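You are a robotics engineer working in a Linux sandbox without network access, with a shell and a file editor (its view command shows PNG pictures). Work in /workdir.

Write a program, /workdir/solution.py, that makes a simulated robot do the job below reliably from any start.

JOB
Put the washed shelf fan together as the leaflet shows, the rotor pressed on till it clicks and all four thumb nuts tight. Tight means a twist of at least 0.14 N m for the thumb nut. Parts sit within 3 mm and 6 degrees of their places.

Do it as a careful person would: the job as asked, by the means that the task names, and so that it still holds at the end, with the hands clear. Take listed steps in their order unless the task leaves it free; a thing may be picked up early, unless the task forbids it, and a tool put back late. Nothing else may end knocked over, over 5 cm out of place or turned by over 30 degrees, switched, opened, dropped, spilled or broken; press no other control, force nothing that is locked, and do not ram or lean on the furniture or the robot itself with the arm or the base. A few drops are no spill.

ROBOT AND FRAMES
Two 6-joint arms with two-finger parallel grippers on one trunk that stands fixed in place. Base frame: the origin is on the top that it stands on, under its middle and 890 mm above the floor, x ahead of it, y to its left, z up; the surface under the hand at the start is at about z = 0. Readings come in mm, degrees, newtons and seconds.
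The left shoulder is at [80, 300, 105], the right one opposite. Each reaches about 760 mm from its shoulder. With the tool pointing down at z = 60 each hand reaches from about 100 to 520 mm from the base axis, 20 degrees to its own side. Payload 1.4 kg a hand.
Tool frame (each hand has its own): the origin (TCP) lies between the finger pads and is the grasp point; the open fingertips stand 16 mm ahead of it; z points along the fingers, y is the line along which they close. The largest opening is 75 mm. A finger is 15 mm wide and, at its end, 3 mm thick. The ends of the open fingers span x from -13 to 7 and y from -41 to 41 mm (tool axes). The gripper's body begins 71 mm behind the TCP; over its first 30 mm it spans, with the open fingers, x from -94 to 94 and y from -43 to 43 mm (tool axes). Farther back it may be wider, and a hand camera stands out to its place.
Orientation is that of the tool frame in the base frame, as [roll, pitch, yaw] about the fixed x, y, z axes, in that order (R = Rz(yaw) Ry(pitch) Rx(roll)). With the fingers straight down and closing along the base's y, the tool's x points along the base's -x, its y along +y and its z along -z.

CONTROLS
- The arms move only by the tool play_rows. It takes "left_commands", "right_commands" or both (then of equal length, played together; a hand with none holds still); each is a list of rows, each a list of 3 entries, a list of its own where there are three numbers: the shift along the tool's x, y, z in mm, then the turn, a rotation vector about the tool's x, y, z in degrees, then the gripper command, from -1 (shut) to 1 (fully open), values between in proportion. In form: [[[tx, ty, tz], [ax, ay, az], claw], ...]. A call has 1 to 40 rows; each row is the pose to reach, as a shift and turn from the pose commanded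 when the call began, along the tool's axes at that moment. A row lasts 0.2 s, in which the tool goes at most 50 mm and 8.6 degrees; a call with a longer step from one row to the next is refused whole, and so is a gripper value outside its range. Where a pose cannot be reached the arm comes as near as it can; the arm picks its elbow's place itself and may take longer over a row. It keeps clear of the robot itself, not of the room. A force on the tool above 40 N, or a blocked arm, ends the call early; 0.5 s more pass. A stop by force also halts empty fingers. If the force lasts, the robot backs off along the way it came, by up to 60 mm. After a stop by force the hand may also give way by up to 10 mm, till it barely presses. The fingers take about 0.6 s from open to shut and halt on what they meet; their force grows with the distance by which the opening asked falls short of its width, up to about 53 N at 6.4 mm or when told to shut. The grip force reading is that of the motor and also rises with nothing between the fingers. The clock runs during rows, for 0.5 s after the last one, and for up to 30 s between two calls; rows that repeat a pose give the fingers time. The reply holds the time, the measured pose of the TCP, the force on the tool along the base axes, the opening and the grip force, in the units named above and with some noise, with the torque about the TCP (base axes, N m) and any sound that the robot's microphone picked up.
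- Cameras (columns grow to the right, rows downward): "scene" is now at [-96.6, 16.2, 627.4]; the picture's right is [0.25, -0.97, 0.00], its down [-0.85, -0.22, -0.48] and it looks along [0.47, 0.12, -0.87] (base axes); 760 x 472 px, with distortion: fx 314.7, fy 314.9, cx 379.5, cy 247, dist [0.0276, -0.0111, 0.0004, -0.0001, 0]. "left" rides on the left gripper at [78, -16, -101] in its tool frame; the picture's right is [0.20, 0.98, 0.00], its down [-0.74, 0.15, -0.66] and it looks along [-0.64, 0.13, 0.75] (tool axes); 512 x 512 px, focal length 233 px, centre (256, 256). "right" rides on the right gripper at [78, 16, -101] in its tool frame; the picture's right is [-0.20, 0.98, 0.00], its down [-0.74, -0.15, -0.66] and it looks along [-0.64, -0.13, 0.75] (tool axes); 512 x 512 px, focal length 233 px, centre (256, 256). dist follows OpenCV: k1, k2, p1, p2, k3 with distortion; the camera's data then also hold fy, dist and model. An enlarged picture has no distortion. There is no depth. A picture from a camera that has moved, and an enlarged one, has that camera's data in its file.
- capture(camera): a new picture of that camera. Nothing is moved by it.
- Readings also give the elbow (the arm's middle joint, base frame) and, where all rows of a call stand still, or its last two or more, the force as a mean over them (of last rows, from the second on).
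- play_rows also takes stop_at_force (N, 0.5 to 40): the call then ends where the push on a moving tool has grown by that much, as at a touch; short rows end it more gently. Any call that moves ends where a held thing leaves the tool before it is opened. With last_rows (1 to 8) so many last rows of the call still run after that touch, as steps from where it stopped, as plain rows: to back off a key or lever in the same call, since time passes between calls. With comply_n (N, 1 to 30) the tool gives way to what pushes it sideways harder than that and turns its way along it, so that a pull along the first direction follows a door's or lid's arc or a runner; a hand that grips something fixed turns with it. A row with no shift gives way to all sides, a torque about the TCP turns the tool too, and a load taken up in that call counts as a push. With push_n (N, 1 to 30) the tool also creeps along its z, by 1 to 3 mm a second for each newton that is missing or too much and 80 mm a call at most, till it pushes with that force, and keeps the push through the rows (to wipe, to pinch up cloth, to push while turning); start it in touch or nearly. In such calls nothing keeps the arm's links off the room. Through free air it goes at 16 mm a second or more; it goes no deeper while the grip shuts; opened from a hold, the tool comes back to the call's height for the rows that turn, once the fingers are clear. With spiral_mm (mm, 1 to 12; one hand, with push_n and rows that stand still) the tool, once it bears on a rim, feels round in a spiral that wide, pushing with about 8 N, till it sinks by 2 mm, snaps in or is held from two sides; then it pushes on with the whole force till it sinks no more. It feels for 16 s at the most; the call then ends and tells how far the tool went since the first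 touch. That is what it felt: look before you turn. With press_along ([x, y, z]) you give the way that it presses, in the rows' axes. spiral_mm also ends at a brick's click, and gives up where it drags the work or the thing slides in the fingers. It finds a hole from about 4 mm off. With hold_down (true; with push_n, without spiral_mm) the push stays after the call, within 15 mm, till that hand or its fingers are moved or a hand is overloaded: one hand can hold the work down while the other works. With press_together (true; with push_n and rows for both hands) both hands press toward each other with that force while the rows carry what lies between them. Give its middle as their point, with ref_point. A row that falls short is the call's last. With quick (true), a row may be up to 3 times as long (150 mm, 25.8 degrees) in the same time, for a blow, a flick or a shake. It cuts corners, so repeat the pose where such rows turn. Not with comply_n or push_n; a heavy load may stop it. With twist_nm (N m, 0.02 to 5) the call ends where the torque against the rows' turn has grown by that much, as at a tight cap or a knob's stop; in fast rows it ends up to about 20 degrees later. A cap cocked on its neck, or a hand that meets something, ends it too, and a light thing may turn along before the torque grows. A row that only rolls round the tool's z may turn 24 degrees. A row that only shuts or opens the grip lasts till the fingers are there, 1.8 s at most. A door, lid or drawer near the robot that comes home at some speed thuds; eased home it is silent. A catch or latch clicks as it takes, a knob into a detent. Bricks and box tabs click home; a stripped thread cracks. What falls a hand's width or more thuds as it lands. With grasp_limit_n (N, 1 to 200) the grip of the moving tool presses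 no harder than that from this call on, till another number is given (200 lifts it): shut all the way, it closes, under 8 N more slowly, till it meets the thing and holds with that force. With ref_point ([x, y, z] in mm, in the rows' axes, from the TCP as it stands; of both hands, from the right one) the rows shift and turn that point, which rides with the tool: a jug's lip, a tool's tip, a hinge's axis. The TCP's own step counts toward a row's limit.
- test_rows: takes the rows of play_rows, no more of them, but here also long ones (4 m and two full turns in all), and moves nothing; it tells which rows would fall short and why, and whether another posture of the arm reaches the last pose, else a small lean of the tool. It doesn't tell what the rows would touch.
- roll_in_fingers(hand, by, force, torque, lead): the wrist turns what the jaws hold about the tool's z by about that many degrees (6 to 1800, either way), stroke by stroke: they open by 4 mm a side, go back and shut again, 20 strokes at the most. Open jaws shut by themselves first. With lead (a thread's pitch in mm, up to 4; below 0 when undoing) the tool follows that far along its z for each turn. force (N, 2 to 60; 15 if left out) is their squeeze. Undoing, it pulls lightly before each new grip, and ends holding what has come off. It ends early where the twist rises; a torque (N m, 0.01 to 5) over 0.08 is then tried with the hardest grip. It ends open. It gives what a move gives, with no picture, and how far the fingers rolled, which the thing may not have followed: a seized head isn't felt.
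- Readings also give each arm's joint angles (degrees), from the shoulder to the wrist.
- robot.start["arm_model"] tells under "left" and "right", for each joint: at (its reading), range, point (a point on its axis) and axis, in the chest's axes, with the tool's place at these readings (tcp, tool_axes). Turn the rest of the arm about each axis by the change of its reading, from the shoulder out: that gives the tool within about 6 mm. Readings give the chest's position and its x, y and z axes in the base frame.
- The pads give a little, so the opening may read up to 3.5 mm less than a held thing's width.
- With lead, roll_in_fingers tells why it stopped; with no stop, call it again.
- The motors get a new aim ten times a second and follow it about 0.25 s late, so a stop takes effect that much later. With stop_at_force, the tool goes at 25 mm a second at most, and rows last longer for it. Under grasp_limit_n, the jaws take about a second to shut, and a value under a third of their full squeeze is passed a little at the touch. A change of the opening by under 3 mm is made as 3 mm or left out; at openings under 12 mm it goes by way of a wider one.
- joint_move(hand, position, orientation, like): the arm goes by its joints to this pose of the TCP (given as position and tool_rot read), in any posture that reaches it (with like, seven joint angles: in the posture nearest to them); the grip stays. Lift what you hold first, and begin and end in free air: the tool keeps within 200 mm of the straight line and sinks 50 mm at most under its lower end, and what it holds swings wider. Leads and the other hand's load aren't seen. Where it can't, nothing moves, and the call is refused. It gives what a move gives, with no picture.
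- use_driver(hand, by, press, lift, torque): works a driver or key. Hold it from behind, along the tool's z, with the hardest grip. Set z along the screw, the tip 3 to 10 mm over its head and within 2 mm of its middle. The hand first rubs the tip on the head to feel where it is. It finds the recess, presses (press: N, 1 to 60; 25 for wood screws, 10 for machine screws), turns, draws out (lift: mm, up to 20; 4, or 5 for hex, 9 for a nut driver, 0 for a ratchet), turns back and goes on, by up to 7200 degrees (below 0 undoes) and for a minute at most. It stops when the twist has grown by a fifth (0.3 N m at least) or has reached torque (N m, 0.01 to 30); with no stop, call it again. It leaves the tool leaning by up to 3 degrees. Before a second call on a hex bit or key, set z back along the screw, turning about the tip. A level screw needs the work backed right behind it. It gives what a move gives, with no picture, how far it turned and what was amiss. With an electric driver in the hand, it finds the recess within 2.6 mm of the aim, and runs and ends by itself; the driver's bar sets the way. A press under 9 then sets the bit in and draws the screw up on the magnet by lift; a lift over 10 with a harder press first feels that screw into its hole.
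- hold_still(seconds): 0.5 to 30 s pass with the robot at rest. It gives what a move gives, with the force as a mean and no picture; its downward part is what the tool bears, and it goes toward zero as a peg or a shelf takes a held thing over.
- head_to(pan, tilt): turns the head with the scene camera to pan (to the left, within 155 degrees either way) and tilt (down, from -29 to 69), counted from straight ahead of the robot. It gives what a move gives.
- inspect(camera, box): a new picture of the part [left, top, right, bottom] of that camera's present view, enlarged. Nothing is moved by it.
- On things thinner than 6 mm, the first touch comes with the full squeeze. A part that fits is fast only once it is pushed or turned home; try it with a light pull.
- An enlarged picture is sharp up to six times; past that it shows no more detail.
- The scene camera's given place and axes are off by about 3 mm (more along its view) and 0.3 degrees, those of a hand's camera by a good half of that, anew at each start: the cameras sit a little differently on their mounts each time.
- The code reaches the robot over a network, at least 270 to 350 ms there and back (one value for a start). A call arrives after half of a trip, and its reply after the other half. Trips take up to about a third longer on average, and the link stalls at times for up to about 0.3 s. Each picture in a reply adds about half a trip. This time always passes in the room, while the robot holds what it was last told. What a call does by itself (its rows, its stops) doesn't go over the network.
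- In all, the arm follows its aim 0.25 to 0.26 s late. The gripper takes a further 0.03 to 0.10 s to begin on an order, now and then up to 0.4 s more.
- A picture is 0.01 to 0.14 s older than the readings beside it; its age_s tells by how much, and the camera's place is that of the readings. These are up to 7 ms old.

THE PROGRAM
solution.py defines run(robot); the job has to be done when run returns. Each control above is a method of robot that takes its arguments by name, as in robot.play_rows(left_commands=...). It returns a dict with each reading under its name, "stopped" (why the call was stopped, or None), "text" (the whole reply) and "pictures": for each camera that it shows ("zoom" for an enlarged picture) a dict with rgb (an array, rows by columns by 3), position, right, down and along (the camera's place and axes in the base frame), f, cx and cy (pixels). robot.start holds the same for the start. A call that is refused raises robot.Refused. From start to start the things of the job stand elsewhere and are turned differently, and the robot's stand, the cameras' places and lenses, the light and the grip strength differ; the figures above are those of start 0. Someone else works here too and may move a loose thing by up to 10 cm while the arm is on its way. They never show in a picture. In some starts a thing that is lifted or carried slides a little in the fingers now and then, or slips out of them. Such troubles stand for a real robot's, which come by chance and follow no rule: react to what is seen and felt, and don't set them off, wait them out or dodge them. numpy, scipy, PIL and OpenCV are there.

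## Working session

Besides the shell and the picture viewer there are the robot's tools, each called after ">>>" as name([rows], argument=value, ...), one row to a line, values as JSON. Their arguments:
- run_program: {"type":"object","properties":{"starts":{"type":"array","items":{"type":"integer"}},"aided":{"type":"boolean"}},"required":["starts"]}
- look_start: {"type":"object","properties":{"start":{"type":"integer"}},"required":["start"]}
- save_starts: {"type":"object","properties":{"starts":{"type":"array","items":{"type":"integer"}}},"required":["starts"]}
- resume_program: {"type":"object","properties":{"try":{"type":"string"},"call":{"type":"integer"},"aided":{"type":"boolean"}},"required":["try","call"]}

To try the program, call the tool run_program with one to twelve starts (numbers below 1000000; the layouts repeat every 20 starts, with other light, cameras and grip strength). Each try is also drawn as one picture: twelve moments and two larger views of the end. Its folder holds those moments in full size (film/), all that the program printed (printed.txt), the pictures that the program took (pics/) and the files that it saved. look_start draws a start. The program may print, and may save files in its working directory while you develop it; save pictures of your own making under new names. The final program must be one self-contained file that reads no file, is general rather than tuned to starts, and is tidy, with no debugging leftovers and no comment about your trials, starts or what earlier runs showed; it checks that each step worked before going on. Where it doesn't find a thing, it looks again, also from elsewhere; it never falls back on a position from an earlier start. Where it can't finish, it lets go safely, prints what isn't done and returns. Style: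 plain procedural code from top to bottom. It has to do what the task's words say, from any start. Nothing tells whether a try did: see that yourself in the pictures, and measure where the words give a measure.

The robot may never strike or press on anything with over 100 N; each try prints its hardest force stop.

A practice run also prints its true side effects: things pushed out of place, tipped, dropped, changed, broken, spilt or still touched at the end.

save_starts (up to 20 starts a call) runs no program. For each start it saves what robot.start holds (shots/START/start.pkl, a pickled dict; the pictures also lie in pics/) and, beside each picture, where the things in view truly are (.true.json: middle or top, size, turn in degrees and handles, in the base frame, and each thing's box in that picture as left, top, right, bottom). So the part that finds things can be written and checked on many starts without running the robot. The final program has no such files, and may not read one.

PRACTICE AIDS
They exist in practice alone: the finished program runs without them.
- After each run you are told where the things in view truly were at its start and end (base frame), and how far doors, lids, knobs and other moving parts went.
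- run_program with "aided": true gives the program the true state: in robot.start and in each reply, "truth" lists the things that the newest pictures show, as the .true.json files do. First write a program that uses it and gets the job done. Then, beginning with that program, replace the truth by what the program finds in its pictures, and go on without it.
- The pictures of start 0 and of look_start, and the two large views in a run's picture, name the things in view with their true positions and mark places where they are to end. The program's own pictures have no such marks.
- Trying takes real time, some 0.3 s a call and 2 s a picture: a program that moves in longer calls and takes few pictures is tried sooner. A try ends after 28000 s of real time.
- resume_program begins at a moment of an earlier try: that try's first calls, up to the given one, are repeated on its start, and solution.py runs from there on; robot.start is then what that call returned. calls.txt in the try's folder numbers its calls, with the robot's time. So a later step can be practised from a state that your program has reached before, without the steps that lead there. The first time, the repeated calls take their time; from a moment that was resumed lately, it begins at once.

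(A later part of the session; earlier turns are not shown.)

```bash
cd /workdir/dev; cat p5_look.py p6_plan.py
```

```text
# ---------------------------------------------------------------- looking with a hand's camera

HERE = np.eye(4)
RADIUS = dict(housing=100, rotor=56, filter=86, guard=83, nut=13)
HEIGHT = dict(housing=64, rotor=30, filter=11, guard=17, nut=15)
GRAIN = dict(housing=1.5, rotor=1.5, filter=1.5, guard=1.2, nut=0.6)


def bounds(kind, pose, extra=0.0):
    return apply(pose, [polar(RADIUS[kind] + extra, a, z) for a in range(0, 360, 45) for z in (0, HEIGHT[kind])])


def zoom_box(view, points, least):
    """The box of the full picture that holds these points and has the picture's own shape."""
    pixels = np.clip(project(view, points), 0, view["size"])
    share = min(1.0, max(least, ((pixels.max(0) - pixels.min(0)) / view["size"]).max()))
    half = share * view["size"] / 2
    middle = np.clip((pixels.max(0) + pixels.min(0)) / 2, half, view["size"] - half)
    return np.round(np.r_[middle - half, middle + half]).astype(int).tolist()


def look(arm, points):
    """An enlarged picture of the hand's camera that shows these points."""
    lens = dict(arm.first_view, pose=tool(arm) @ arm.mount)
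    view = make_view(arm.robot.inspect(camera=arm.hand, box=zoom_box(lens, points, 0.22))["pictures"]["zoom"])
    note_pose(arm, view["pose"] @ inv(arm.given_mount), arm.q)
    view["pose"] = tool(arm) @ arm.mount
    return view


def own_covers(arm):
    return [(hand_solid(arm.width), tool(arm))]


def fan_covers(job):
    """What the housing and the parts on it hide."""
    return [(housing_solid, job.housing)] + [(HIDES[kind], job.housing @ place) for kind, place in job.done]


def find_mount(arm, view):
    """Correct the camera's place on the hand by where it sees the open fingers."""
    view["pose"] = tool(arm) @ arm.given_mount
    pose, share = locate(view, fingers(arm.width), [tool(arm)], 6, 0.6, slack=(2, 2, 2, 0.1, 0.1, 0.1))
    if share > arm.mount_share:
        arm.mount, arm.mount_share = inv(pose) @ view["pose"], share


def anchor(job, arm, radius, added=()):
    """Correct the arm's joint offsets by where its camera sees the fan, with any parts just added.
    The housing has play in its nest, so the nest only helps to find it. Returns whether it was seen."""
    view = look(arm, bounds("housing", job.housing, radius / 2))
    parts = job.done + list(added)
    targets = [("housing", HERE)] + [(kind, place) for kind, place in parts if kind in ("filter", "guard")]
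    covers = own_covers(arm) + [(HIDES[kind], job.housing @ place) for kind, place in parts if kind in ("rotor", "nut")]
    if arm.held:
        covers.append((HIDES[arm.held.kind], tool(arm) @ arm.held.in_hand))
    pose, share = locate(view, targets + [("nest", HERE)], [job.housing], radius, covers=covers, slack=(10, 10, 10, 3, 3, 3))
    if share < 0.45:
        return False
    pose = fit(view, targets, pose, (1.5, 1, 0.7), (1.5, 1.5, 1, 0.4, 0.4, 1), covers)[0]
    q = true_joints(arm)
    arm.bias = arm.bias + solve(arm, job.housing @ inv(pose) @ tool(arm), q)[0][0] - q
    dbg("   anchor", arm.hand, untwist(inv(job.housing) @ pose), "bias", arm.bias)  #dbg
    return True


def turned(pose, yaws):
    return [pose @ frame(rotation=rot(Z * yaw)) for yaw in yaws]


def see_held(arm):
    """Measure how the held part sits in the fingers, where it may have slid. Returns whether it was seen."""
    part = arm.held
    pose = tool(arm) @ part.in_hand
    view = look(arm, bounds(part.kind, pose, 6))
    slid = [tool(arm) @ frame(PINCH, rot(Y * pitch)) @ frame(-PINCH) @ part.in_hand for pitch in (-18, -9, 9, 18)]
    for guesses, radius in (([pose], 3), (turned(pose, range(-4, 5, 2)) + slid, 12)):
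        found, share = locate(view, [(part.kind, HERE)], guesses, radius, GRAIN[part.kind], own_covers(arm), (3,) * 6)
        if share > 0.55:
            part.in_hand = inv(tool(arm)) @ found
            return True
    return False


# ---------------------------------------------------------------- choosing grasps and ways

BOARD = np.array([160, 260])
BOARD_TOP = 12.0
PINCH = np.array([0, 0, 11.0])
TIP_FLOOR = dict(rotor=21.5, filter=4.5, guard=6.0, nut=3.5)
GRIP_WIDTH = dict(rotor=40.5, filter=3.2, guard=29.5, nut=19.2)
OPENING = dict(rotor=60, filter=22, guard=48, nut=33)
SYMMETRY = dict(rotor=15, filter=90, guard=90, nut=15)
SEAT = dict(rotor=5.0, filter=38.0, guard=49.0, nut=51.0)
GATES = dict(rotor=(34, 22), filter=(64,), guard=(64,), nut=(64,))


def hand_points(opening):
    """Points on the hand's surface (tool frame), each with the room that it needs around it."""
    rows = []
    for back in (0, 5, 11, 18, 28, 40, 53, 66):
        thickness, far = max(2.6 + 0.18 * back, 0.41 * back - 4), -6 - 0.83 * back - 0.7 * max(0, back - 28)
        for x in np.linspace(far, 6, 2 + back // 14):
            rows += [[x, side * (opening / 2 + y), 16 - back, 1 + back / 12] for side in (-1, 1) for y in (0, thickness)]
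    half = max(43, opening / 2 + 28)
    rows += [[x, y, z, 8] for x in (-94, -44, 6) for y in (-half, 0, half) for z in (-60, -101)]
    rows += [[78, y, -101, 26] for y in (-16, 16)] + [[-44, 0, z, 45] for z in (-130, -170, -230)]
    return np.array(rows)


def box_distance(points, half, top):
    outside = np.concatenate([np.abs(points[..., :2]) - half, points[..., 2:] - top], -1)
    return np.linalg.norm(np.maximum(outside, 0), axis=-1) + np.minimum(outside.max(-1), 0)


def post_distance(points, radius, top):
    outside = np.stack([np.hypot(points[..., 0], points[..., 1]) - radius, points[..., 2] - top], -1)
    return np.linalg.norm(np.maximum(outside, 0), axis=-1) + np.minimum(outside.max(-1), 0)


def part_distance(kind, points):
    """How far points (in the part's frame) are from the part."""
    if kind == "housing":
        wall = np.maximum(box_distance(points, 60, 38), 56 - np.hypot(points[..., 0], points[..., 1]))
        return np.min([wall, box_distance(points, 69, 12)] + [post_distance(points - stud, 3, 64) for stud in studs()], 0)
    if kind == "guard":
        return np.minimum(box_distance(points, 61, 3.5), post_distance(points, 16, 17))
    if kind == "nut":
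        return np.linalg.norm(points - Z * 8, axis=-1) - 13
    return box_distance(points, 61, 11) if kind == "filter" else post_distance(points, 55, 30)


def leaflet_depth(points):
    """How far points (housing's frame) are behind the leaflet, which leans back from the board's far edge."""
    return (points[..., 0] - BOARD[0]) * 0.81 - (points[..., 2] + BOARD_TOP) * 0.59


def all_parts(job, but=None):
    return ([("housing", job.housing)] + [(kind, job.housing @ place) for kind, place in job.done]
            + [(part.kind, part.pose) for part in job.loose if part is not but])


def room_around(job, points, but=None):
    """How far each point is from the table, the board, the leaflet, the robot's mast and feet, and the parts."""
    local = apply(inv(job.housing), points)
    room = [points[..., 2], box_distance(local, BOARD, 0), post_distance(points + X * points[..., 2:] / 5, 55, 700),
            np.maximum(-leaflet_depth(local), np.abs(local[..., 1] - job.leaflet_y) - 215)]
    room += [post_distance(points - arm.points[0] * [1, 1, 0], 65, 150) for arm in job.arms]
    room += [part_distance(kind, apply(inv(pose), points)) for kind, pose in all_parts(job, but)]
    return np.min(room, 0)


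def pose_costs(job, arm, poses, opening, rise, but=None):
    """How awkward each tool pose is, with the way straight up from it; inf where it won't do."""
    poses = np.array(poses)
    costs = np.full(poses.shape[:-2], np.inf)
    usable = poses[..., 2, 2] < -0.55
    if usable.any():
        poses = poses[usable]
        q, reached = solve(arm, poses)
        above, reached_above = solve(arm, frame(Z * rise) @ poses, q)
        spare = np.minimum(joint_room(arm, q), joint_room(arm, above))
        cost = np.sum(np.maximum(0, 1 - spare / [20, 20, 40, 14, 30, 25]) ** 2, 1) * 4 + (q[:, 5] / 120) ** 2
        cost += np.maximum(0, np.linalg.norm(poses[:, :2, 3] - arm.points[0, :2], axis=1) / 130 - 3) ** 2
        good = reached & reached_above & (spare.min(1) > 1)
        hand = hand_points(opening)
        points = hand[:, :3] @ poses[good, :3, :3].transpose(0, 2, 1) + poses[good, None, :3, 3]
        room, sideways = ((room_around(job, points + Z * up, but) - hand[:, 3]).min(1) for up in (0, 8))
        cost[good] += np.where(room > 0, 5 * np.maximum(0, 1 - sideways / 8) ** 2, np.inf)
        costs[usable] = np.where(good, cost, np.inf)
    return costs


def grasp_pose(kind, yaw, lean):
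    """The tool's pose in the part's frame: from above, leaning by lean. A nut can be taken from all round."""
    turn = down(yaw, lean)
    height = TIP_FLOOR[kind] + 5 * abs(np.cos(np.radians(lean))) + 6 * abs(np.sin(np.radians(lean)))
    pinch = polar(-17 if kind == "filter" else 0, yaw, height if abs(lean) < 130 else 15.5 - height)
    return frame(pinch - turn @ PINCH, turn)


def grasp_table(kind, yaws, leans):
    return np.array([[grasp_pose(kind, yaw, lean) for lean in leans] for yaw in yaws])


def fitting_costs(job, arm, kind, spot, grasps):
    seat = job.housing @ frame(spot + Z * SEAT[kind])
    return pose_costs(job, arm, seat @ grasps, OPENING[kind], GATES[kind][0] + 6 - SEAT[kind])


def plan_direct(job, arm, part, spot):
    """The best grasp by which this arm takes the part straight to its seat."""
    kind = part.kind
    yaws = np.arange(0, 360, 90 if kind == "filter" else 15)
    leans = np.arange(-6, 25 if kind == "nut" else 37, 6)
    grasps = grasp_table(kind, yaws, leans)
    taking = pose_costs(job, arm, part.pose @ grasps, OPENING[kind], 15, part)
    fitting = fitting_costs(job, arm, kind, spot, grasps)
    alike = (yaws[:, None] - yaws) % SYMMETRY[kind] == 0
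    costs = np.where(alike[..., None], taking[:, None] + fitting + (leans / 18) ** 2, np.inf)
    take_at, fit_at, lean = np.unravel_index(costs.argmin(), costs.shape)
    seat = job.housing @ frame(spot + Z * SEAT[kind], rot(Z * (yaws[fit_at] - yaws[take_at])))
    return SimpleNamespace(cost=costs.min(), arm=arm, part=part, grasp=grasps[take_at, lean], seat=seat, stand=None)


def free_places(job, kind):
    """Places on the board where a part of this kind can be put down."""
    grid = np.array([[x, y, 0] for x in (-130, -95, -30, 35, 95) for y in range(-195, 196, 65)])
    grid = grid[(np.abs(grid[:, :2]) < BOARD - 0.7 * RADIUS[kind]).all(1) & (np.abs(grid).max(1) > 90 + RADIUS[kind])]
    return [place for place in apply(job.housing, grid)
            if all(np.linalg.norm(place - part.pose[:3, 3]) > RADIUS[kind] + RADIUS[part.kind] + 20 for part in job.loose)]


def relay_grasps(kind):
    """A table of grasps; those in one column have the part's axis the same way in the hand. A nut can
    also be taken by its two ends, and with the very tips of the fingers (the second half of the rows)."""
    if kind != "nut":
        return grasp_table(kind, range(0, 360, SYMMETRY[kind]), range(0, 37, 6)), 0
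    yaws = range(0, 360, 10)
    by_ends = [[frame(Z * 7.5, rot(Z * yaw) @ rot(X * side)) @ frame(-PINCH) for side in (-90, 90)] for yaw in yaws]
    grasps = np.concatenate([grasp_table(kind, yaws, range(-180, 180, 6)), by_ends], 1)
    return np.concatenate([grasps, grasps @ frame(-Z * 2.5)]), np.repeat([0, 15], len(yaws))[:, None]


def plan_relays(job, kind, spot):
    """Ways to put a part down where it is easier to fit from. A nut that is taken at one lean and put
    down at another rolls over by a quarter turn: from its head to its side, from there to its collar."""
    places = np.array(free_places(job, kind))
    if not len(places):
        return []
    leans = np.arange(-30, 49, 6)
    upright = grasp_table(kind, range(0, 360, 30), leans)
    stands = np.array([frame(place) @ upright for place in places])
    tables = [pose_costs(job, arm, stands, OPENING[kind], 15) for arm in job.arms]
    leaning = np.where((leans >= -6) & (leans <= 24), (leans / 18) ** 2, np.inf)
    to_fit = np.min([(table + fitting_costs(job, arm, kind, spot, upright).min(0) + leaning).min((1, 2))
                     for arm, table in zip(job.arms, tables)], 0)[:, None, None]
    back, ahead = np.min(tables, 0)[..., 0], np.min(tables, 0)[..., -2]
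    to_stand_up = 20 + np.minimum(back, np.roll(ahead, 6, 1))
    to_roll_over = 40 + back.min(1)[:, None, None]
    grasps, penalty = relay_grasps(kind)
    plans = []
    for arm, table in zip(job.arms, tables):
        for part in (part for part in job.loose if part.kind == kind):
            poses = part.pose @ grasps
            taking = pose_costs(job, arm, poses, OPENING[kind], 15, part) + penalty + 40 * poses[..., 2, 1] ** 2
            carrying = np.linalg.norm(places - part.pose[:3, 3], axis=1)[:, None, None] / 200
            for column in np.flatnonzero(np.isfinite(taking).any(0)):
                axes = upright[..., :3, :3] @ grasps[0, column, 2, :3]
                tilt = np.degrees(np.arccos(np.clip(axes[..., 2], -1, 1)))
                facing = np.round(heading(np.moveaxis(axes, -1, 0)) / 30).astype(int) % 12
                askew = np.abs(wrap(tilt, 90))
                costs = (table + carrying + np.select([tilt < 45, tilt < 135], [to_fit, to_stand_up[:, facing]], to_roll_over)
                         + np.where(askew < (19 if kind == "nut" else 1), (askew / 10) ** 2, np.inf))
                row = taking[:, column].argmin()
                plans.append(SimpleNamespace(
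                    cost=3 + taking[row, column] + costs.min(), arm=arm, part=part, grasp=grasps[row, column],
                    seat=None, stand=stands[np.unravel_index(costs.argmin(), costs.shape)]))
    return plans


def plan_move(job, kind, spot):
    """The next thing to do with a part of this kind: straight to its seat, or to a better place first."""
    plans = [plan_direct(job, arm, part, spot) for arm in job.arms for part in job.loose if part.kind == kind]
    if min(plan.cost for plan in plans) > 7:
        plans += plan_relays(job, kind, spot)
    best = min(plans, key=lambda plan: plan.cost)
    if np.isinf(best.cost):
        raise Mishap(f"the {kind} lies where no hand can take it")
    return best


def plan_work(job, kind, spot):
    """The arm, and its poses, for work on a part that sits on the fan: a turning stroke in steps of
    5 degrees for a nut, else the one pose with the fingertips on the part's middle."""
    plans = []
    for arm in job.arms:
        place = apply(job.housing, spot + Z * SEAT[kind])
        azimuth = heading(place - arm.points[0])
        for lean in range(0, 25, 6):
            if kind == "nut":
                ways = [[shifted(grasp_pose(kind, azimuth + yaw, lean), place + Z * (2.2 + yaw / 130))
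                         for yaw in range(half, -half - 1, -5)] for half in (100, 60)]
            else:
                ways = [[frame(place + Z * HEIGHT[kind], down(azimuth, lean)) @ frame(-Z * 16)]]
            for k, poses in enumerate(ways):
                plans.append((pose_costs(job, arm, poses, OPENING["nut"], 10).mean() + (lean / 9) ** 2 + 8 * k, arm, poses))
    cost, arm, poses = min(plans, key=lambda plan: plan[0])
    if np.isinf(cost):
        raise Mishap("the fan is out of reach")
    return arm, poses


def load_points(arm):
    points = hand_points(arm.width)[:, :3]
    return points if arm.held is None else np.vstack([points, bounds(arm.held.kind, arm.held.in_hand)])


def raised(arm, pose, q):
    """The way straight up from pose till the hand and its load are above all that is on the board."""
    path, points = [], load_points(arm)
    for rise in range(15, 200, 15):
        if apply(forward(arm, q), points)[:, 2].min() > BOARD_TOP + 85:
            break
        q = within_reach(arm, shifted(pose, Z * rise), q)
        path.append(q)
    return path


def parking(swivel):
    return np.array([np.clip(swivel, -50, 55), -15, 65, 75, 90, 0])


def rise_path(arm):
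    return [true_joints(arm)] + raised(arm, tool(arm), true_joints(arm))


def way_across(job, arm, start, goal):
    """A swing between two raised postures, drawn up and in as far as it takes to keep clear."""
    ways = []
    for part in (0, 0.15, 0.3, 0.6, 1):
        way = [start]
        for q in (start + (goal - start) / 4, goal + (start - goal) / 4):
            way += swing(arm, way[-1], q + part * (parking(q[0]) - q))
        way += swing(arm, way[-1], goal)
        poses = kinematics(arm, way)[0]
        room = room_around(job, load_points(arm) @ poses[:, :3, :3].transpose(0, 2, 1) + poses[:, None, :3, 3]).min(1)
        ways.append((room.min(), way))
        if room.min() > min(25, room[0] - 2, room[-1] - 2):
            break
    return max(ways, key=lambda item: item[0])[1]


def travel(job, arm, goal):
    """Up, across and down to goal; the other arm is put out of the way first."""
    for other in job.arms:
        if other is not arm:
            park(other)
    q = within_reach(arm, goal, None)
    fall = ([q] + raised(arm, goal, q))[::-1]
    rise = [true_joints(arm)] + swing(arm, true_joints(arm), parking(fall[0][0])) if arm.parked else rise_path(arm)
    arm.parked = False
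    follow(arm, rise[:-1] + way_across(job, arm, rise[-1], fall[0]) + fall[1:])


def park(arm):
    """Fold the arm up high, where it hides nothing and meets nothing."""
    if not arm.parked:
        path = rise_path(arm)
        path += swing(arm, path[-1], parking(path[-1][0]))
        follow(arm, path + swing(arm, path[-1], parking(0)))
        arm.parked = True
```

```bash
cd /workdir/dev; cat p7_survey.py p9_run.py
```

```text
# ---------------------------------------------------------------- finding the things

YAWS = dict(rotor=range(0, 52, 4), filter=range(0, 90, 5), guard=range(0, 90, 2))
NUT_MIDDLE = Z * 8


def past_board(job, point):
    """How far a point lies beyond the board's edge (below 0: inside), and the way out there."""
    local = apply(inv(job.housing), point)[:2]
    over = np.abs(local) - BOARD
    out = np.maximum(over, 0) if over.max() > 0 else np.eye(2)[over.argmax()]
    return over.max(), job.housing[:3, :3] @ unit(np.r_[out * np.sign(local), 0])


def ground(job, point):
    return BOARD_TOP * (past_board(job, point)[0] < 2)


def on_leaflet(job, view, point):
    """Whether the sight line to this point meets the leaflet, whose drawings look like the parts."""
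    eye, end = apply(inv(job.housing), [view["pose"][:3, 3], point])
    before, behind = leaflet_depth(eye), leaflet_depth(end)
    crossing = eye + (end - eye) * min(1, before / (before - behind))
    return end[0] > BOARD[0] + 3 and abs(crossing[1] - job.leaflet_y) < 215


def find_leaflet(job, view):
    """Measure where along the board's far edge the leaflet stands, by its printed lines."""
    places, up = np.arange(-520, 520), np.arange(15, 75)[:, None]
    points = np.stack(np.broadcast_arrays(BOARD[0] + 0.59 * up, places, 0.81 * up - BOARD_TOP), -1)
    pixels = project(view, apply(job.housing, points)).astype(np.float32)
    grey = cv2.remap(view["rgb"].mean(-1), pixels[..., 0], pixels[..., 1], cv2.INTER_LINEAR, borderMode=cv2.BORDER_REPLICATE)
    lines = cv2.morphologyEx(grey, cv2.MORPH_BLACKHAT, np.ones((7, 7))) > 0.2 * grey + 12
    printed = np.minimum(lines.sum(0), 1.0) - 0.4
    job.leaflet_y = places[np.convolve(printed, np.ones(405), "same").argmax()]


def nut_pose(middle, yaw, tilt):
    turn = rot(Z * yaw) @ rot(Y * tilt)
    return frame(middle - turn @ NUT_MIDDLE, turn)


def measure_nut(view, middle, radius, covers):
    """Fit a nut near this point in each way that it can lie: upright, upside down, on its side."""
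    ways = [[nut_pose(middle, 0, 0)], [nut_pose(middle, 0, 180)], [nut_pose(middle, yaw, 90) for yaw in range(0, 360, 20)]]
    fits = [locate(view, [("nut", HERE)], guesses, radius, GRAIN["nut"], covers, (8, 8, 8, 3, 3, 1)) for guesses in ways]
    dbg("     nut shares", [round(f[1], 2) for f in fits])  #dbg
    return max(fits, key=lambda item: item[1])


def brass_spots(job, view):
    """Where brass of about a nut's size shows in a picture, the largest spot first."""
    red, green, blue = np.moveaxis(cv2.GaussianBlur(view["rgb"], (0, 0), 0.7), -1, 0)
    yellow = (green - blue) / (red + 25)
    brass = (yellow > max(0.12, np.percentile(yellow, 90)) + 0.08) & (red > 0.95 * green)
    brass = cv2.morphologyEx(brass.astype(np.uint8), cv2.MORPH_CLOSE, np.ones((7, 7)))
    _, _, stats, centres = cv2.connectedComponentsWithStats(brass)
    spots = []
    for (_, _, width, height, area), pixel in zip(stats[1:], centres[1:]):
        point = on_level(view, pixel, BOARD_TOP + 8)
        size = (np.linalg.norm(point - view["pose"][:3, 3]) / view["f"]) ** 2 * area
        if 30 < size < 1500 and past_board(job, point)[0] < 220 and not on_leaflet(job, view, point):
            spots.append((size, point))
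    return [point for _, point in sorted(spots, key=lambda item: -item[0])[:9]]


def missing(job, kind):
    count = sum(part.kind == kind for part in job.loose) + sum(k == kind for k, _ in job.done)
    return (4 if kind == "nut" else 1) - count


def find_nuts(job, view, close_up):
    for point in brass_spots(job, view):
        known = [part.pose for part in job.loose if part.kind == "nut"] + [job.housing @ p for k, p in job.done if k == "nut"]
        pixel = project(view, point)
        apart = [np.linalg.norm(on_level(view, pixel, middle[2]) - middle) for middle in (apply(p, NUT_MIDDLE) for p in known)]
        if missing(job, "nut") == 0 or min(apart, default=99) < 16:
            continue
        floor = ground(job, point)
        on_top = apply(inv(job.housing), on_level(view, pixel, BOARD_TOP + 61))
        if np.abs(on_top[:2]).max() < 60:
            if "guard" not in dict(job.done):
                continue
            floor = BOARD_TOP + 53
        point = on_level(view, pixel, floor + 8)
        near = close_up(bounds("nut", frame(point), 20))
        pose, share = measure_nut(near, point, 10, fan_covers(job))
        if share > 0.6:
            middle = apply(pose, NUT_MIDDLE)
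            resting = on_level(near, project(near, middle), floor + 10 - 2.5 * abs(pose[2, 2]))
            job.loose.append(SimpleNamespace(kind="nut", pose=shifted(pose, resting - middle)))


def likely_places(view, targets, middle, yaws):
    """The places, best first, where the outlines show anywhere around middle."""
    grid = sorted(((x, y) for x in range(-220, 221, 110) for y in range(-330, 331, 110)), key=np.linalg.norm)
    guesses = [frame(middle + [x, y, 0], rot(Z * yaw)) for x, y in grid for yaw in yaws]
    places = []
    for pose in search(view, targets, guesses, 60, 2.5, keep=200):
        if all(np.linalg.norm(pose[:3, 3] - other) > 40 for other in places):
            places.append(pose[:3, 3])
    return places


def resting_poses(job, view, kind, point):
    """The ways in which a large part that shows at this point can lie: flat, or over the board's edge."""
    over, out = past_board(job, point)
    ways = [(BOARD_TOP, 0)] * int(over < 12) + [(BOARD_TOP - 3, 12)] * int(-15 < over < 85) + [(0, 0)] * int(over > 40)
    return [turned(frame(on_level(view, project(view, point), z), rot(np.cross(Z, out) * tilt)), YAWS[kind]) for z, tilt in ways]


def find_part(job, view, close_up, kind):
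    others = [part.pose[:3, 3] for part in job.loose if part.kind != "nut"] + [job.housing[:3, 3]]
    places = [point for point in likely_places(view, [(kind, HERE)], job.housing[:3, 3], YAWS[kind][::len(YAWS[kind]) // 6])
              if min(np.linalg.norm(point - others, axis=1)) > 85 and not on_leaflet(job, view, point)]
    for point in places[:3]:
        near = close_up(bounds(kind, frame(point), 20))
        fits = [locate(near, [(kind, HERE)], guesses, 18, GRAIN[kind], fan_covers(job), (10, 10, 2, 4, 4, 10))
                for guesses in resting_poses(job, near, kind, point)]
        dbg("     ", kind, "shares", [round(f[1], 2) for f in fits])  #dbg
        pose, share = max(fits, key=lambda item: item[1])
        if share > 0.5:
            job.loose.append(SimpleNamespace(kind=kind, pose=pose))
            return


def find_housing(job, view, close_up):
    targets = [("housing", HERE), ("nest", HERE)]
    for point in likely_places(view, targets, np.array([330, 0, BOARD_TOP]), (-12, 0, 12))[:2]:
        near = close_up(bounds("housing", frame(point), 10))
        pose, share = locate(near, targets, turned(frame(point), range(-18, 19, 6)), 18, slack=(10, 10, 0.01, 0.01, 0.01, 10))
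        if share > 0.5:
            job.housing = fit(near, targets[:1], pose, (1.5, 1, 0.7), (1.5, 1.5, 0.01, 0.01, 0.01, 1))[0]
            return


def outlooks(job):
    """Pictures of the work place, each with a function that enlarges a part of it: first from the
    head, turned several ways, then from the hands."""
    for arm in job.arms:
        park(arm)
    for pan in (0, 25, -25):
        job.robot.head_to(pan=pan, tilt=58)
        lens = make_view(job.robot.capture(camera="scene")["pictures"]["scene"])

        def close_up(points):
            return make_view(job.robot.inspect(camera="scene", box=zoom_box(lens, points, 1 / 6))["pictures"]["zoom"])

        for middle in (0, -250, 250) if pan == 0 else (pan * 10,):
            yield close_up([[x, middle + side * y, 0] for x, y in ((90, 330), (560, 400)) for side in (-1, 1)]), close_up
    for arm in job.arms if job.housing is not None else ():
        side = np.sign(arm.points[0][1])
        for x, y in ((40, 40), (-130, 40), (0, 220), (-130, 220)):
            place = apply(job.housing, [x, side * y, 170])
            travel(job, arm, frame(place, down(heading(place - arm.points[0]))))
            yield look(arm, bounds("housing", frame(place * [1, 1, 0]), 400)), lambda points: look(arm, points)


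def survey(job, kinds):
    """Look for the housing and for the parts of these kinds, as far as their places aren't known."""
    for view, close_up in outlooks(job):
        if job.housing is None:
            find_housing(job, view, close_up)
            if job.housing is None:
                continue
            find_leaflet(job, view)
        for kind in kinds:
            if missing(job, kind):
                find_nuts(job, view, close_up) if kind == "nut" else find_part(job, view, close_up, kind)
        dbg("   survey", [(p.kind, p.pose[:3, 3].round(), round(angle(p.pose[:3, 2], Z))) for p in job.loose])  #dbg
        if not any(missing(job, kind) for kind in kinds):
            break
    if job.housing is None:
        raise Mishap("the fan's housing is not to be seen")


# ---------------------------------------------------------------- the job


def free_hands(job):
    """Put back what a hand still holds, or open it where it has lost its part."""
    for arm in job.arms:
        if arm.held and arm.width > 1.5:
            ease_off(arm)
            put_down(job, arm, arm.held.pose @ inv(arm.held.in_hand))
        elif not arm.parked:
            arm.held = None
            ease_off(arm)
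            grip(arm, OPENING["nut"])


def do_step(job, kind, spot, again):
    if again:
        free_hands(job)
    if job.housing is None:
        survey(job, ["filter", "rotor", "guard", "nut"])
    if not (again and is_seated(job, kind, spot)):
        set_part(job, kind, spot)
        if not is_seated(job, kind, spot):
            raise Mishap(f"the {kind} doesn't sit in its place")
    if kind == "rotor":
        press_rotor(job, spot)
    if kind == "nut":
        tighten_nut(job, spot)
    job.done.append((kind, frame(spot + Z * SEAT[kind])))


def run(robot):
    job = SimpleNamespace(robot=robot, arms=[make_arm(robot, hand) for hand in ("left", "right")],
                          housing=None, leaflet_y=0, loose=[], done=[])
    for arm in job.arms:
        find_mount(arm, arm.first_view)
    steps = [(kind, np.zeros(3)) for kind in ("rotor", "filter", "guard")] + [("nut", studs()[k]) for k in (0, 3, 1, 2)]
    for kind, spot in steps:
        for attempt in range(6):
            try:
                do_step(job, kind, spot, attempt > 0)
                dbg("DONE", kind)  #dbg
                break
            except (Mishap, robot.Refused) as trouble:
                print(f"Trouble with the {kind}: {trouble}.")
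                dbg("MISHAP", kind, trouble)  #dbg
        else:
            break
    for ending in (lambda: free_hands(job), lambda: park(job.arms[0]), lambda: park(job.arms[1])):
        try:
            ending()
        except (Mishap, robot.Refused) as trouble:
            print(f"Trouble in clearing the hands: {trouble}.")
    left = [kind for kind, _ in steps[len(job.done):]]
    print("Not done: " + ", ".join(left) + "." if left else "The fan is put together.")
```

```bash
cd /workdir/dev; cat p8_hand.py
```

```text
# ---------------------------------------------------------------- taking and fitting a part


def get_bearings(job, arm):
    """An arm's first sight of the fan, from high enough for its readings to be well off."""
    toward = unit((job.housing[:3, 3] - arm.points[0]) * [1, 1, 0])
    for back, height, lean in ((10, 125, 15), (50, 150, 5), (0, 110, 25)):
        if not arm.anchored:
            travel(job, arm, frame(job.housing[:3, 3] + Z * height - toward * back, down(heading(toward), lean)))
            arm.anchored = anchor(job, arm, 35)
    if not arm.anchored:
        raise Mishap(f"the {arm.hand} hand's camera doesn't find the fan")


def forget(job, part):
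    job.loose = [other for other in job.loose if other is not part]


def see_part(job, arm, part, radius):
    """Measure a lying part's pose with the hand's camera; from afar, also which way it lies."""
    kind, afar = part.kind, radius > 10
    view = look(arm, bounds(kind, part.pose, radius))
    covers = own_covers(arm) + fan_covers(job)
    if kind == "nut" and afar:
        pose, share = measure_nut(view, apply(part.pose, NUT_MIDDLE), radius, covers)
    else:
        slack = (6, 6, 4, 2, 2, 1) if kind == "nut" else (10, 10, 6, 4, 4, 5)
        guesses = turned(part.pose, range(-6, 7, 2) if afar else [0])
        pose, share = locate(view, [(kind, HERE)], guesses, radius, GRAIN[kind], covers, slack)
    if share < 0.52:
        forget(job, part)
        raise Mishap(f"the {kind} isn't where it was")
    part.pose = pose


def check_held(arm):
    part = arm.held
    by_ends = abs(part.in_hand[1, 2]) > 0.7
    if abs(arm.width - (14 if by_ends else GRIP_WIDTH[part.kind])) > 2.2 or not see_held(arm):
        raise Mishap(f"the {part.kind} isn't properly in the fingers")


def take(job, arm, part, grasp):
    """Pick the part up by this grasp. False if it turns out to lie so that the grasp has to be chosen anew."""
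    expected = part.pose
    set_claw(arm, OPENING[part.kind])
    travel(job, arm, shifted(part.pose @ grasp, Z * 40))
    see_part(job, arm, part, 20)
    change = untwist(inv(expected) @ part.pose)
    if np.linalg.norm(change[:3]) > 15 or np.linalg.norm(change[3:]) > 12:
        return False
    settle(arm, shifted(part.pose @ grasp, Z * 17), 1.5, 2)
    see_part(job, arm, part, 6)
    settle(arm, part.pose @ grasp, 1.0, 3)
    see_part(job, arm, part, 4)
    dbg("   grasp error", untwist(inv(part.pose @ grasp) @ tool(arm)))  #dbg
    grip(arm, 0)
    forget(job, part)
    part.in_hand = inv(tool(arm)) @ part.pose
    arm.held = part
    move(arm, shifted(tool(arm), Z * 25), 6)
    check_held(arm)
    dbg("   held", arm.width, untwist(part.in_hand @ grasp))  #dbg
    return True


def let_go(arm):
    grip(arm, OPENING[arm.held.kind])
    arm.held = None


def put_down(job, arm, stand):
    """Set the held part down with the tool in this pose, by touch."""
    part = arm.held
    travel(job, arm, shifted(stand, Z * 14))
    touch_down(arm, stand, range(-4, 21, 4))
    part.pose = tool(arm) @ part.in_hand
    if part.kind == "nut":
        tilt = 90 * round(angle(part.pose[:3, 2], Z) / 90)
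        part.pose = nut_pose(apply(part.pose, NUT_MIDDLE), heading(part.pose[:3, 2]) * (tilt == 90), tilt)
    let_go(arm)
    job.loose.append(part)


def above_gate(job, seat, gate, by):
    return shifted(seat, Z * (job.housing[2, 3] + gate + by - seat[2, 3]))


def sight_seat(job, arm, kind, seat, grasp):
    """Sight the fan with the empty hand, posed as it will be with the part that then hides it."""
    goal = above_gate(job, seat, GATES[kind][0], 12) @ grasp
    set_claw(arm, OPENING[kind])
    travel(job, arm, shifted(goal, Z * 10))
    anchor(job, arm, 15)
    move(arm, goal)
    if not anchor(job, arm, 6):
        raise Mishap("the hand's camera doesn't find the fan")


def held_height(job, arm):
    return (tool(arm) @ arm.held.in_hand)[2, 3] - job.housing[2, 3]


def feel_through(job, arm, seat, gate, radius):
    """Let the held part down past a narrow place; where it catches, rub it round in a small spiral."""
    def over(by):
        return above_gate(job, seat, gate, by) @ inv(arm.held.in_hand)

    settle(arm, over(2.5), 0.8, 5)
    move(arm, over(-7), 3, free=False)
    dbg("   gate", gate, untwist(inv(seat) @ tool(arm) @ arm.held.in_hand), round(held_height(job, arm), 1), arm.force)  #dbg
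    for turns in np.arange(1, 37).reshape(3, 12) / 12:
        if held_height(job, arm) < gate - 3.2:
            break
        spiral = [shifted(over(-7), polar(radius * turn / 3, 360 * turn)) for turn in turns]
        follow(arm, solve(arm, spiral, true_joints(arm))[0], free=False)
        dbg("   spiral", untwist(inv(seat) @ tool(arm) @ arm.held.in_hand), round(held_height(job, arm), 1), arm.force)  #dbg
    return held_height(job, arm) < gate - 3.2


def fit_held(job, arm, seat):
    """Bring the held part onto its seat and let go of it. A nut goes as far as its thread begins."""
    part = arm.held
    kind = part.kind
    travel(job, arm, above_gate(job, seat, GATES[kind][0], 18) @ inv(part.in_hand))
    for radius in (2.5, 4.5, 4.5):
        if kind == "nut":
            anchor(job, arm, 12)
            move(arm, above_gate(job, seat, GATES[kind][0], 12) @ inv(part.in_hand))
            anchor(job, arm, 4)
        check_held(arm)
        if np.isinf(pose_costs(job, arm, [shifted(seat, Z * 4) @ inv(part.in_hand)], OPENING[kind], 5)[0]):
            raise Mishap(f"the {kind} has slid too far in the fingers")
        if all(feel_through(job, arm, seat, gate, radius) for gate in GATES[kind]):
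            break
        ease_off(arm)
        move(arm, above_gate(job, seat, GATES[kind][0], 12) @ inv(part.in_hand), 5)
    else:
        raise Mishap(f"the {kind} won't go on")
    rest = shifted(seat, Z * (6.5 if kind == "nut" else 0))
    move(arm, shifted(rest, Z * 1.5) @ inv(part.in_hand), 4, free=False)
    touch_down(arm, rest @ inv(part.in_hand), (3, 7))
    dbg("   rests", untwist(inv(rest) @ tool(arm) @ part.in_hand))  #dbg
    if held_height(job, arm) > rest[2, 3] - job.housing[2, 3] + 4:
        raise Mishap(f"the {kind} doesn't go down to its seat")
    let_go(arm)


def set_part(job, kind, spot):
    """Bring a part of this kind to its seat, by way of other places where that is needed."""
    for _ in range(7):
        if missing(job, kind):
            survey(job, [kind])
        if not any(part.kind == kind for part in job.loose):
            raise Mishap(f"the {kind} is not to be seen")
        plan = plan_move(job, kind, spot)
        arm = plan.arm
        dbg("PLAN", kind, arm.hand, round(plan.cost, 1), plan.part.pose[:3, 3], "direct" if plan.stand is None else plan.stand[:3, 3])  #dbg
        get_bearings(job, arm)
        if plan.stand is None and kind != "nut":
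            sight_seat(job, arm, kind, plan.seat, plan.grasp)
        if not take(job, arm, plan.part, plan.grasp):
            continue
        if plan.stand is None:
            return fit_held(job, arm, plan.seat)
        put_down(job, arm, plan.stand)
    raise Mishap(f"the {kind} can't be brought into a good position")


def seen_height(job, arm, kind, spot):
    """How high a part sits on the fan, as the hand's camera sees it; None if it isn't there or sits askew."""
    place = frame(spot + Z * (SEAT[kind] + (3 if kind == "nut" else 0)))
    if not anchor(job, arm, 12, [(kind, place)]):
        return None
    view = look(arm, bounds(kind, job.housing @ place, 8))
    guesses = turned(job.housing @ place, YAWS[kind] if kind == "rotor" else [0])
    pose, share = locate(view, [(kind, HERE)], guesses, 6, GRAIN[kind], own_covers(arm) + fan_covers(job), (4, 4, 4, 3, 3, 3))
    inside = NUT_MIDDLE if kind == "nut" else Z * 5
    eye, middle = apply(inv(job.housing), [view["pose"][:3, 3], apply(pose, inside)]) - spot
    ray = middle - eye
    nearest = eye - ray * (eye[:2] @ ray[:2]) / (ray[:2] @ ray[:2])
    dbg("   seen", kind, round(share, 2), nearest - inside, middle - inside, round(angle(pose[:3, 2], Z), 1))  #dbg
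    if share < 0.5 or np.hypot(*nearest[:2]) > 3 or angle(pose[:3, 2], Z) > 6:
        return None
    return (nearest if kind == "nut" else middle)[2] - inside[2]


def is_seated(job, kind, spot):
    """Go above the part's seat, ready to work on it, and see whether it is there."""
    arm, poses = plan_work(job, kind, spot)
    get_bearings(job, arm)
    set_claw(arm, OPENING["nut"])
    travel(job, arm, shifted(poses[0], Z * (45 if kind == "rotor" else 32)))
    height = seen_height(job, arm, kind, spot)
    return height is not None and -3.5 < height - SEAT[kind] < (11 if kind == "nut" else 3.5)


def press_rotor(job, spot):
    """Press on the hub with the fingertips, harder and harder till it clicks."""
    arm, (pose,) = plan_work(job, "rotor", spot)
    set_claw(arm, 18)
    settle(arm, shifted(pose, Z * 7), 1.5, 3)
    arm.heard = ""
    for depth in range(0, 100, 7):
        sink(arm, pose, depth, 7)
        dbg("   press", depth, untwist(inv(pose) @ tool(arm)), arm.force, arm.heard)  #dbg
        if "snap" in arm.heard or "click" in arm.heard or arm.force[2] > 33:
            break
    move(arm, shifted(pose, Z * 15))
    if "snap" not in arm.heard and "click" not in arm.heard:
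        raise Mishap("the rotor hasn't clicked")


def tighten_nut(job, spot):
    """Spin the nut down stroke by stroke till it meets the guard, then give it a firm twist."""
    arm, poses = plan_work(job, "nut", spot)
    path = solve(arm, poses)[0]
    settle(arm, poses[0], 1.5, 2)
    firm = False
    for _ in range(30):
        if firm:
            stopped = follow(arm, path[:19], False, 0, grasp_limit_n=200, twist_nm=0.22)
        else:
            stopped = follow(arm, path[::4], False, 0, grasp_limit_n=28, twist_nm=0.1, quick=True)
        reached = np.abs(path[:, 5] - true_joints(arm)[5]).argmin()
        dbg("   stroke", firm, stopped, reached * 5, apply(inv(job.housing) @ tool(arm), PINCH) - spot, arm.force, arm.torque, arm.width, arm.lag[5].round(2))  #dbg
        if abs(arm.width - GRIP_WIDTH["nut"]) > 2.5:
            raise Mishap("the nut isn't between the fingers")
        if firm and (stopped or arm.torque[2] > 0.21):
            break
        firm = stopped or arm.torque[2] > 0.15
        follow(arm, list(path[reached::-4]) + [path[0]], opening=OPENING["nut"], quick=True)
    else:
        raise Mishap("the nut doesn't get tight")
    grip(arm, OPENING["nut"])
    move(arm, shifted(tool(arm), Z * 30))
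    height = seen_height(job, arm, "nut", spot)
    if height is None or height > SEAT["nut"] + 2.8:
        raise Mishap("the nut isn't down on the guard")
```

```bash
cd /workdir/runs; ls | tail -20; grep -n -E "PLAN|MISHAP|DONE|survey|\[" 019_start42/log.txt | grep -E "PLAN|MISHAP|DONE|survey|\[play|\[insp" | head -80
```

```text
017_start26
017_start27
017_start28
017_start29
017_start30
017_start31
018_start32
018_start33
018_start34
018_start35
018_start36
018_start37
018_start38
018_start39
019_start40
019_start41
019_start42
019_start43
019_start46
019_start51
27:  13    8.8    survey [('filter', array([ 226., -201.,   17.]), 0), ('rotor', array([296., 221.,  15.]), 0), ('guard', array([ 425., -214.,   16.]), 1), ('nut', array([403., 158.,  12.]), 0), ('nut', array([210.,  66.,  12.]), 0), ('nut', array([541., 177.,  -0.]), 0), ('nut', array([425., 258.,  15.]), 180)]
28:  13    8.8 PLAN rotor left 0.7 [296.5 220.7  14.9] direct
64:  53   91.4    [play_rows] None ['heard: snap']
66:  54   93.0 DONE rotor
68:  54   93.0 PLAN filter right 1.5 [ 225.8 -201.5   16.5] direct
93:  81  133.1 DONE filter
95:  81  133.1 PLAN guard right 0.3 [ 425.5 -214.4   16. ] direct
101:  87  143.1 MISHAP guard the guard isn't where it was
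108:  97  156.8    survey [('nut', array([403., 158.,  12.]), 0), ('nut', array([210.,  66.,  12.]), 0), ('nut', array([541., 177.,  -0.]), 0), ('nut', array([425., 258.,  15.]), 180), ('guard', array([ 328., -229.,   15.]), 1)]
109:  97  156.8 PLAN guard right 0.3 [ 328.3 -228.5   15.2] direct
137: 127  203.4 DONE guard
139: 127  203.4 PLAN nut right 0.1 [210.3  66.2  11.5] direct
189: 189  378.9 DONE nut
191: 189  378.9 PLAN nut left 0.6 [402.9 157.6  11.5] direct
250: 261  568.5 DONE nut
252: 261  568.5 PLAN nut left 1.2 [541.  177.4  -0.5] direct
299: 309  655.3 MISHAP nut the nut won't go on
308: 320  674.5 PLAN nut left 25.9 [425.3 257.7  15.5] [315.1 169.3  30.7]
325: 337  711.6 PLAN nut left 7.8 [313.7 166.2  25.3] [379.9 104.1  30.7]
342: 354  745.1 PLAN nut left 0.1 [378.8  95.9  13.4] direct
389: 411  905.6 DONE nut
391: 411  905.6 MISHAP nut the nut lies where no hand can take it
396: 417  924.4 MISHAP nut the nut lies where no hand can take it
401: 422  933.4 MISHAP nut the nut lies where no hand can take it
406: 427  942.7 MISHAP nut the nut lies where no hand can take it
411: 432  951.8 MISHAP nut the nut lies where no hand can take it
416: 437  960.9 MISHAP nut the nut lies where no hand can take it
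```

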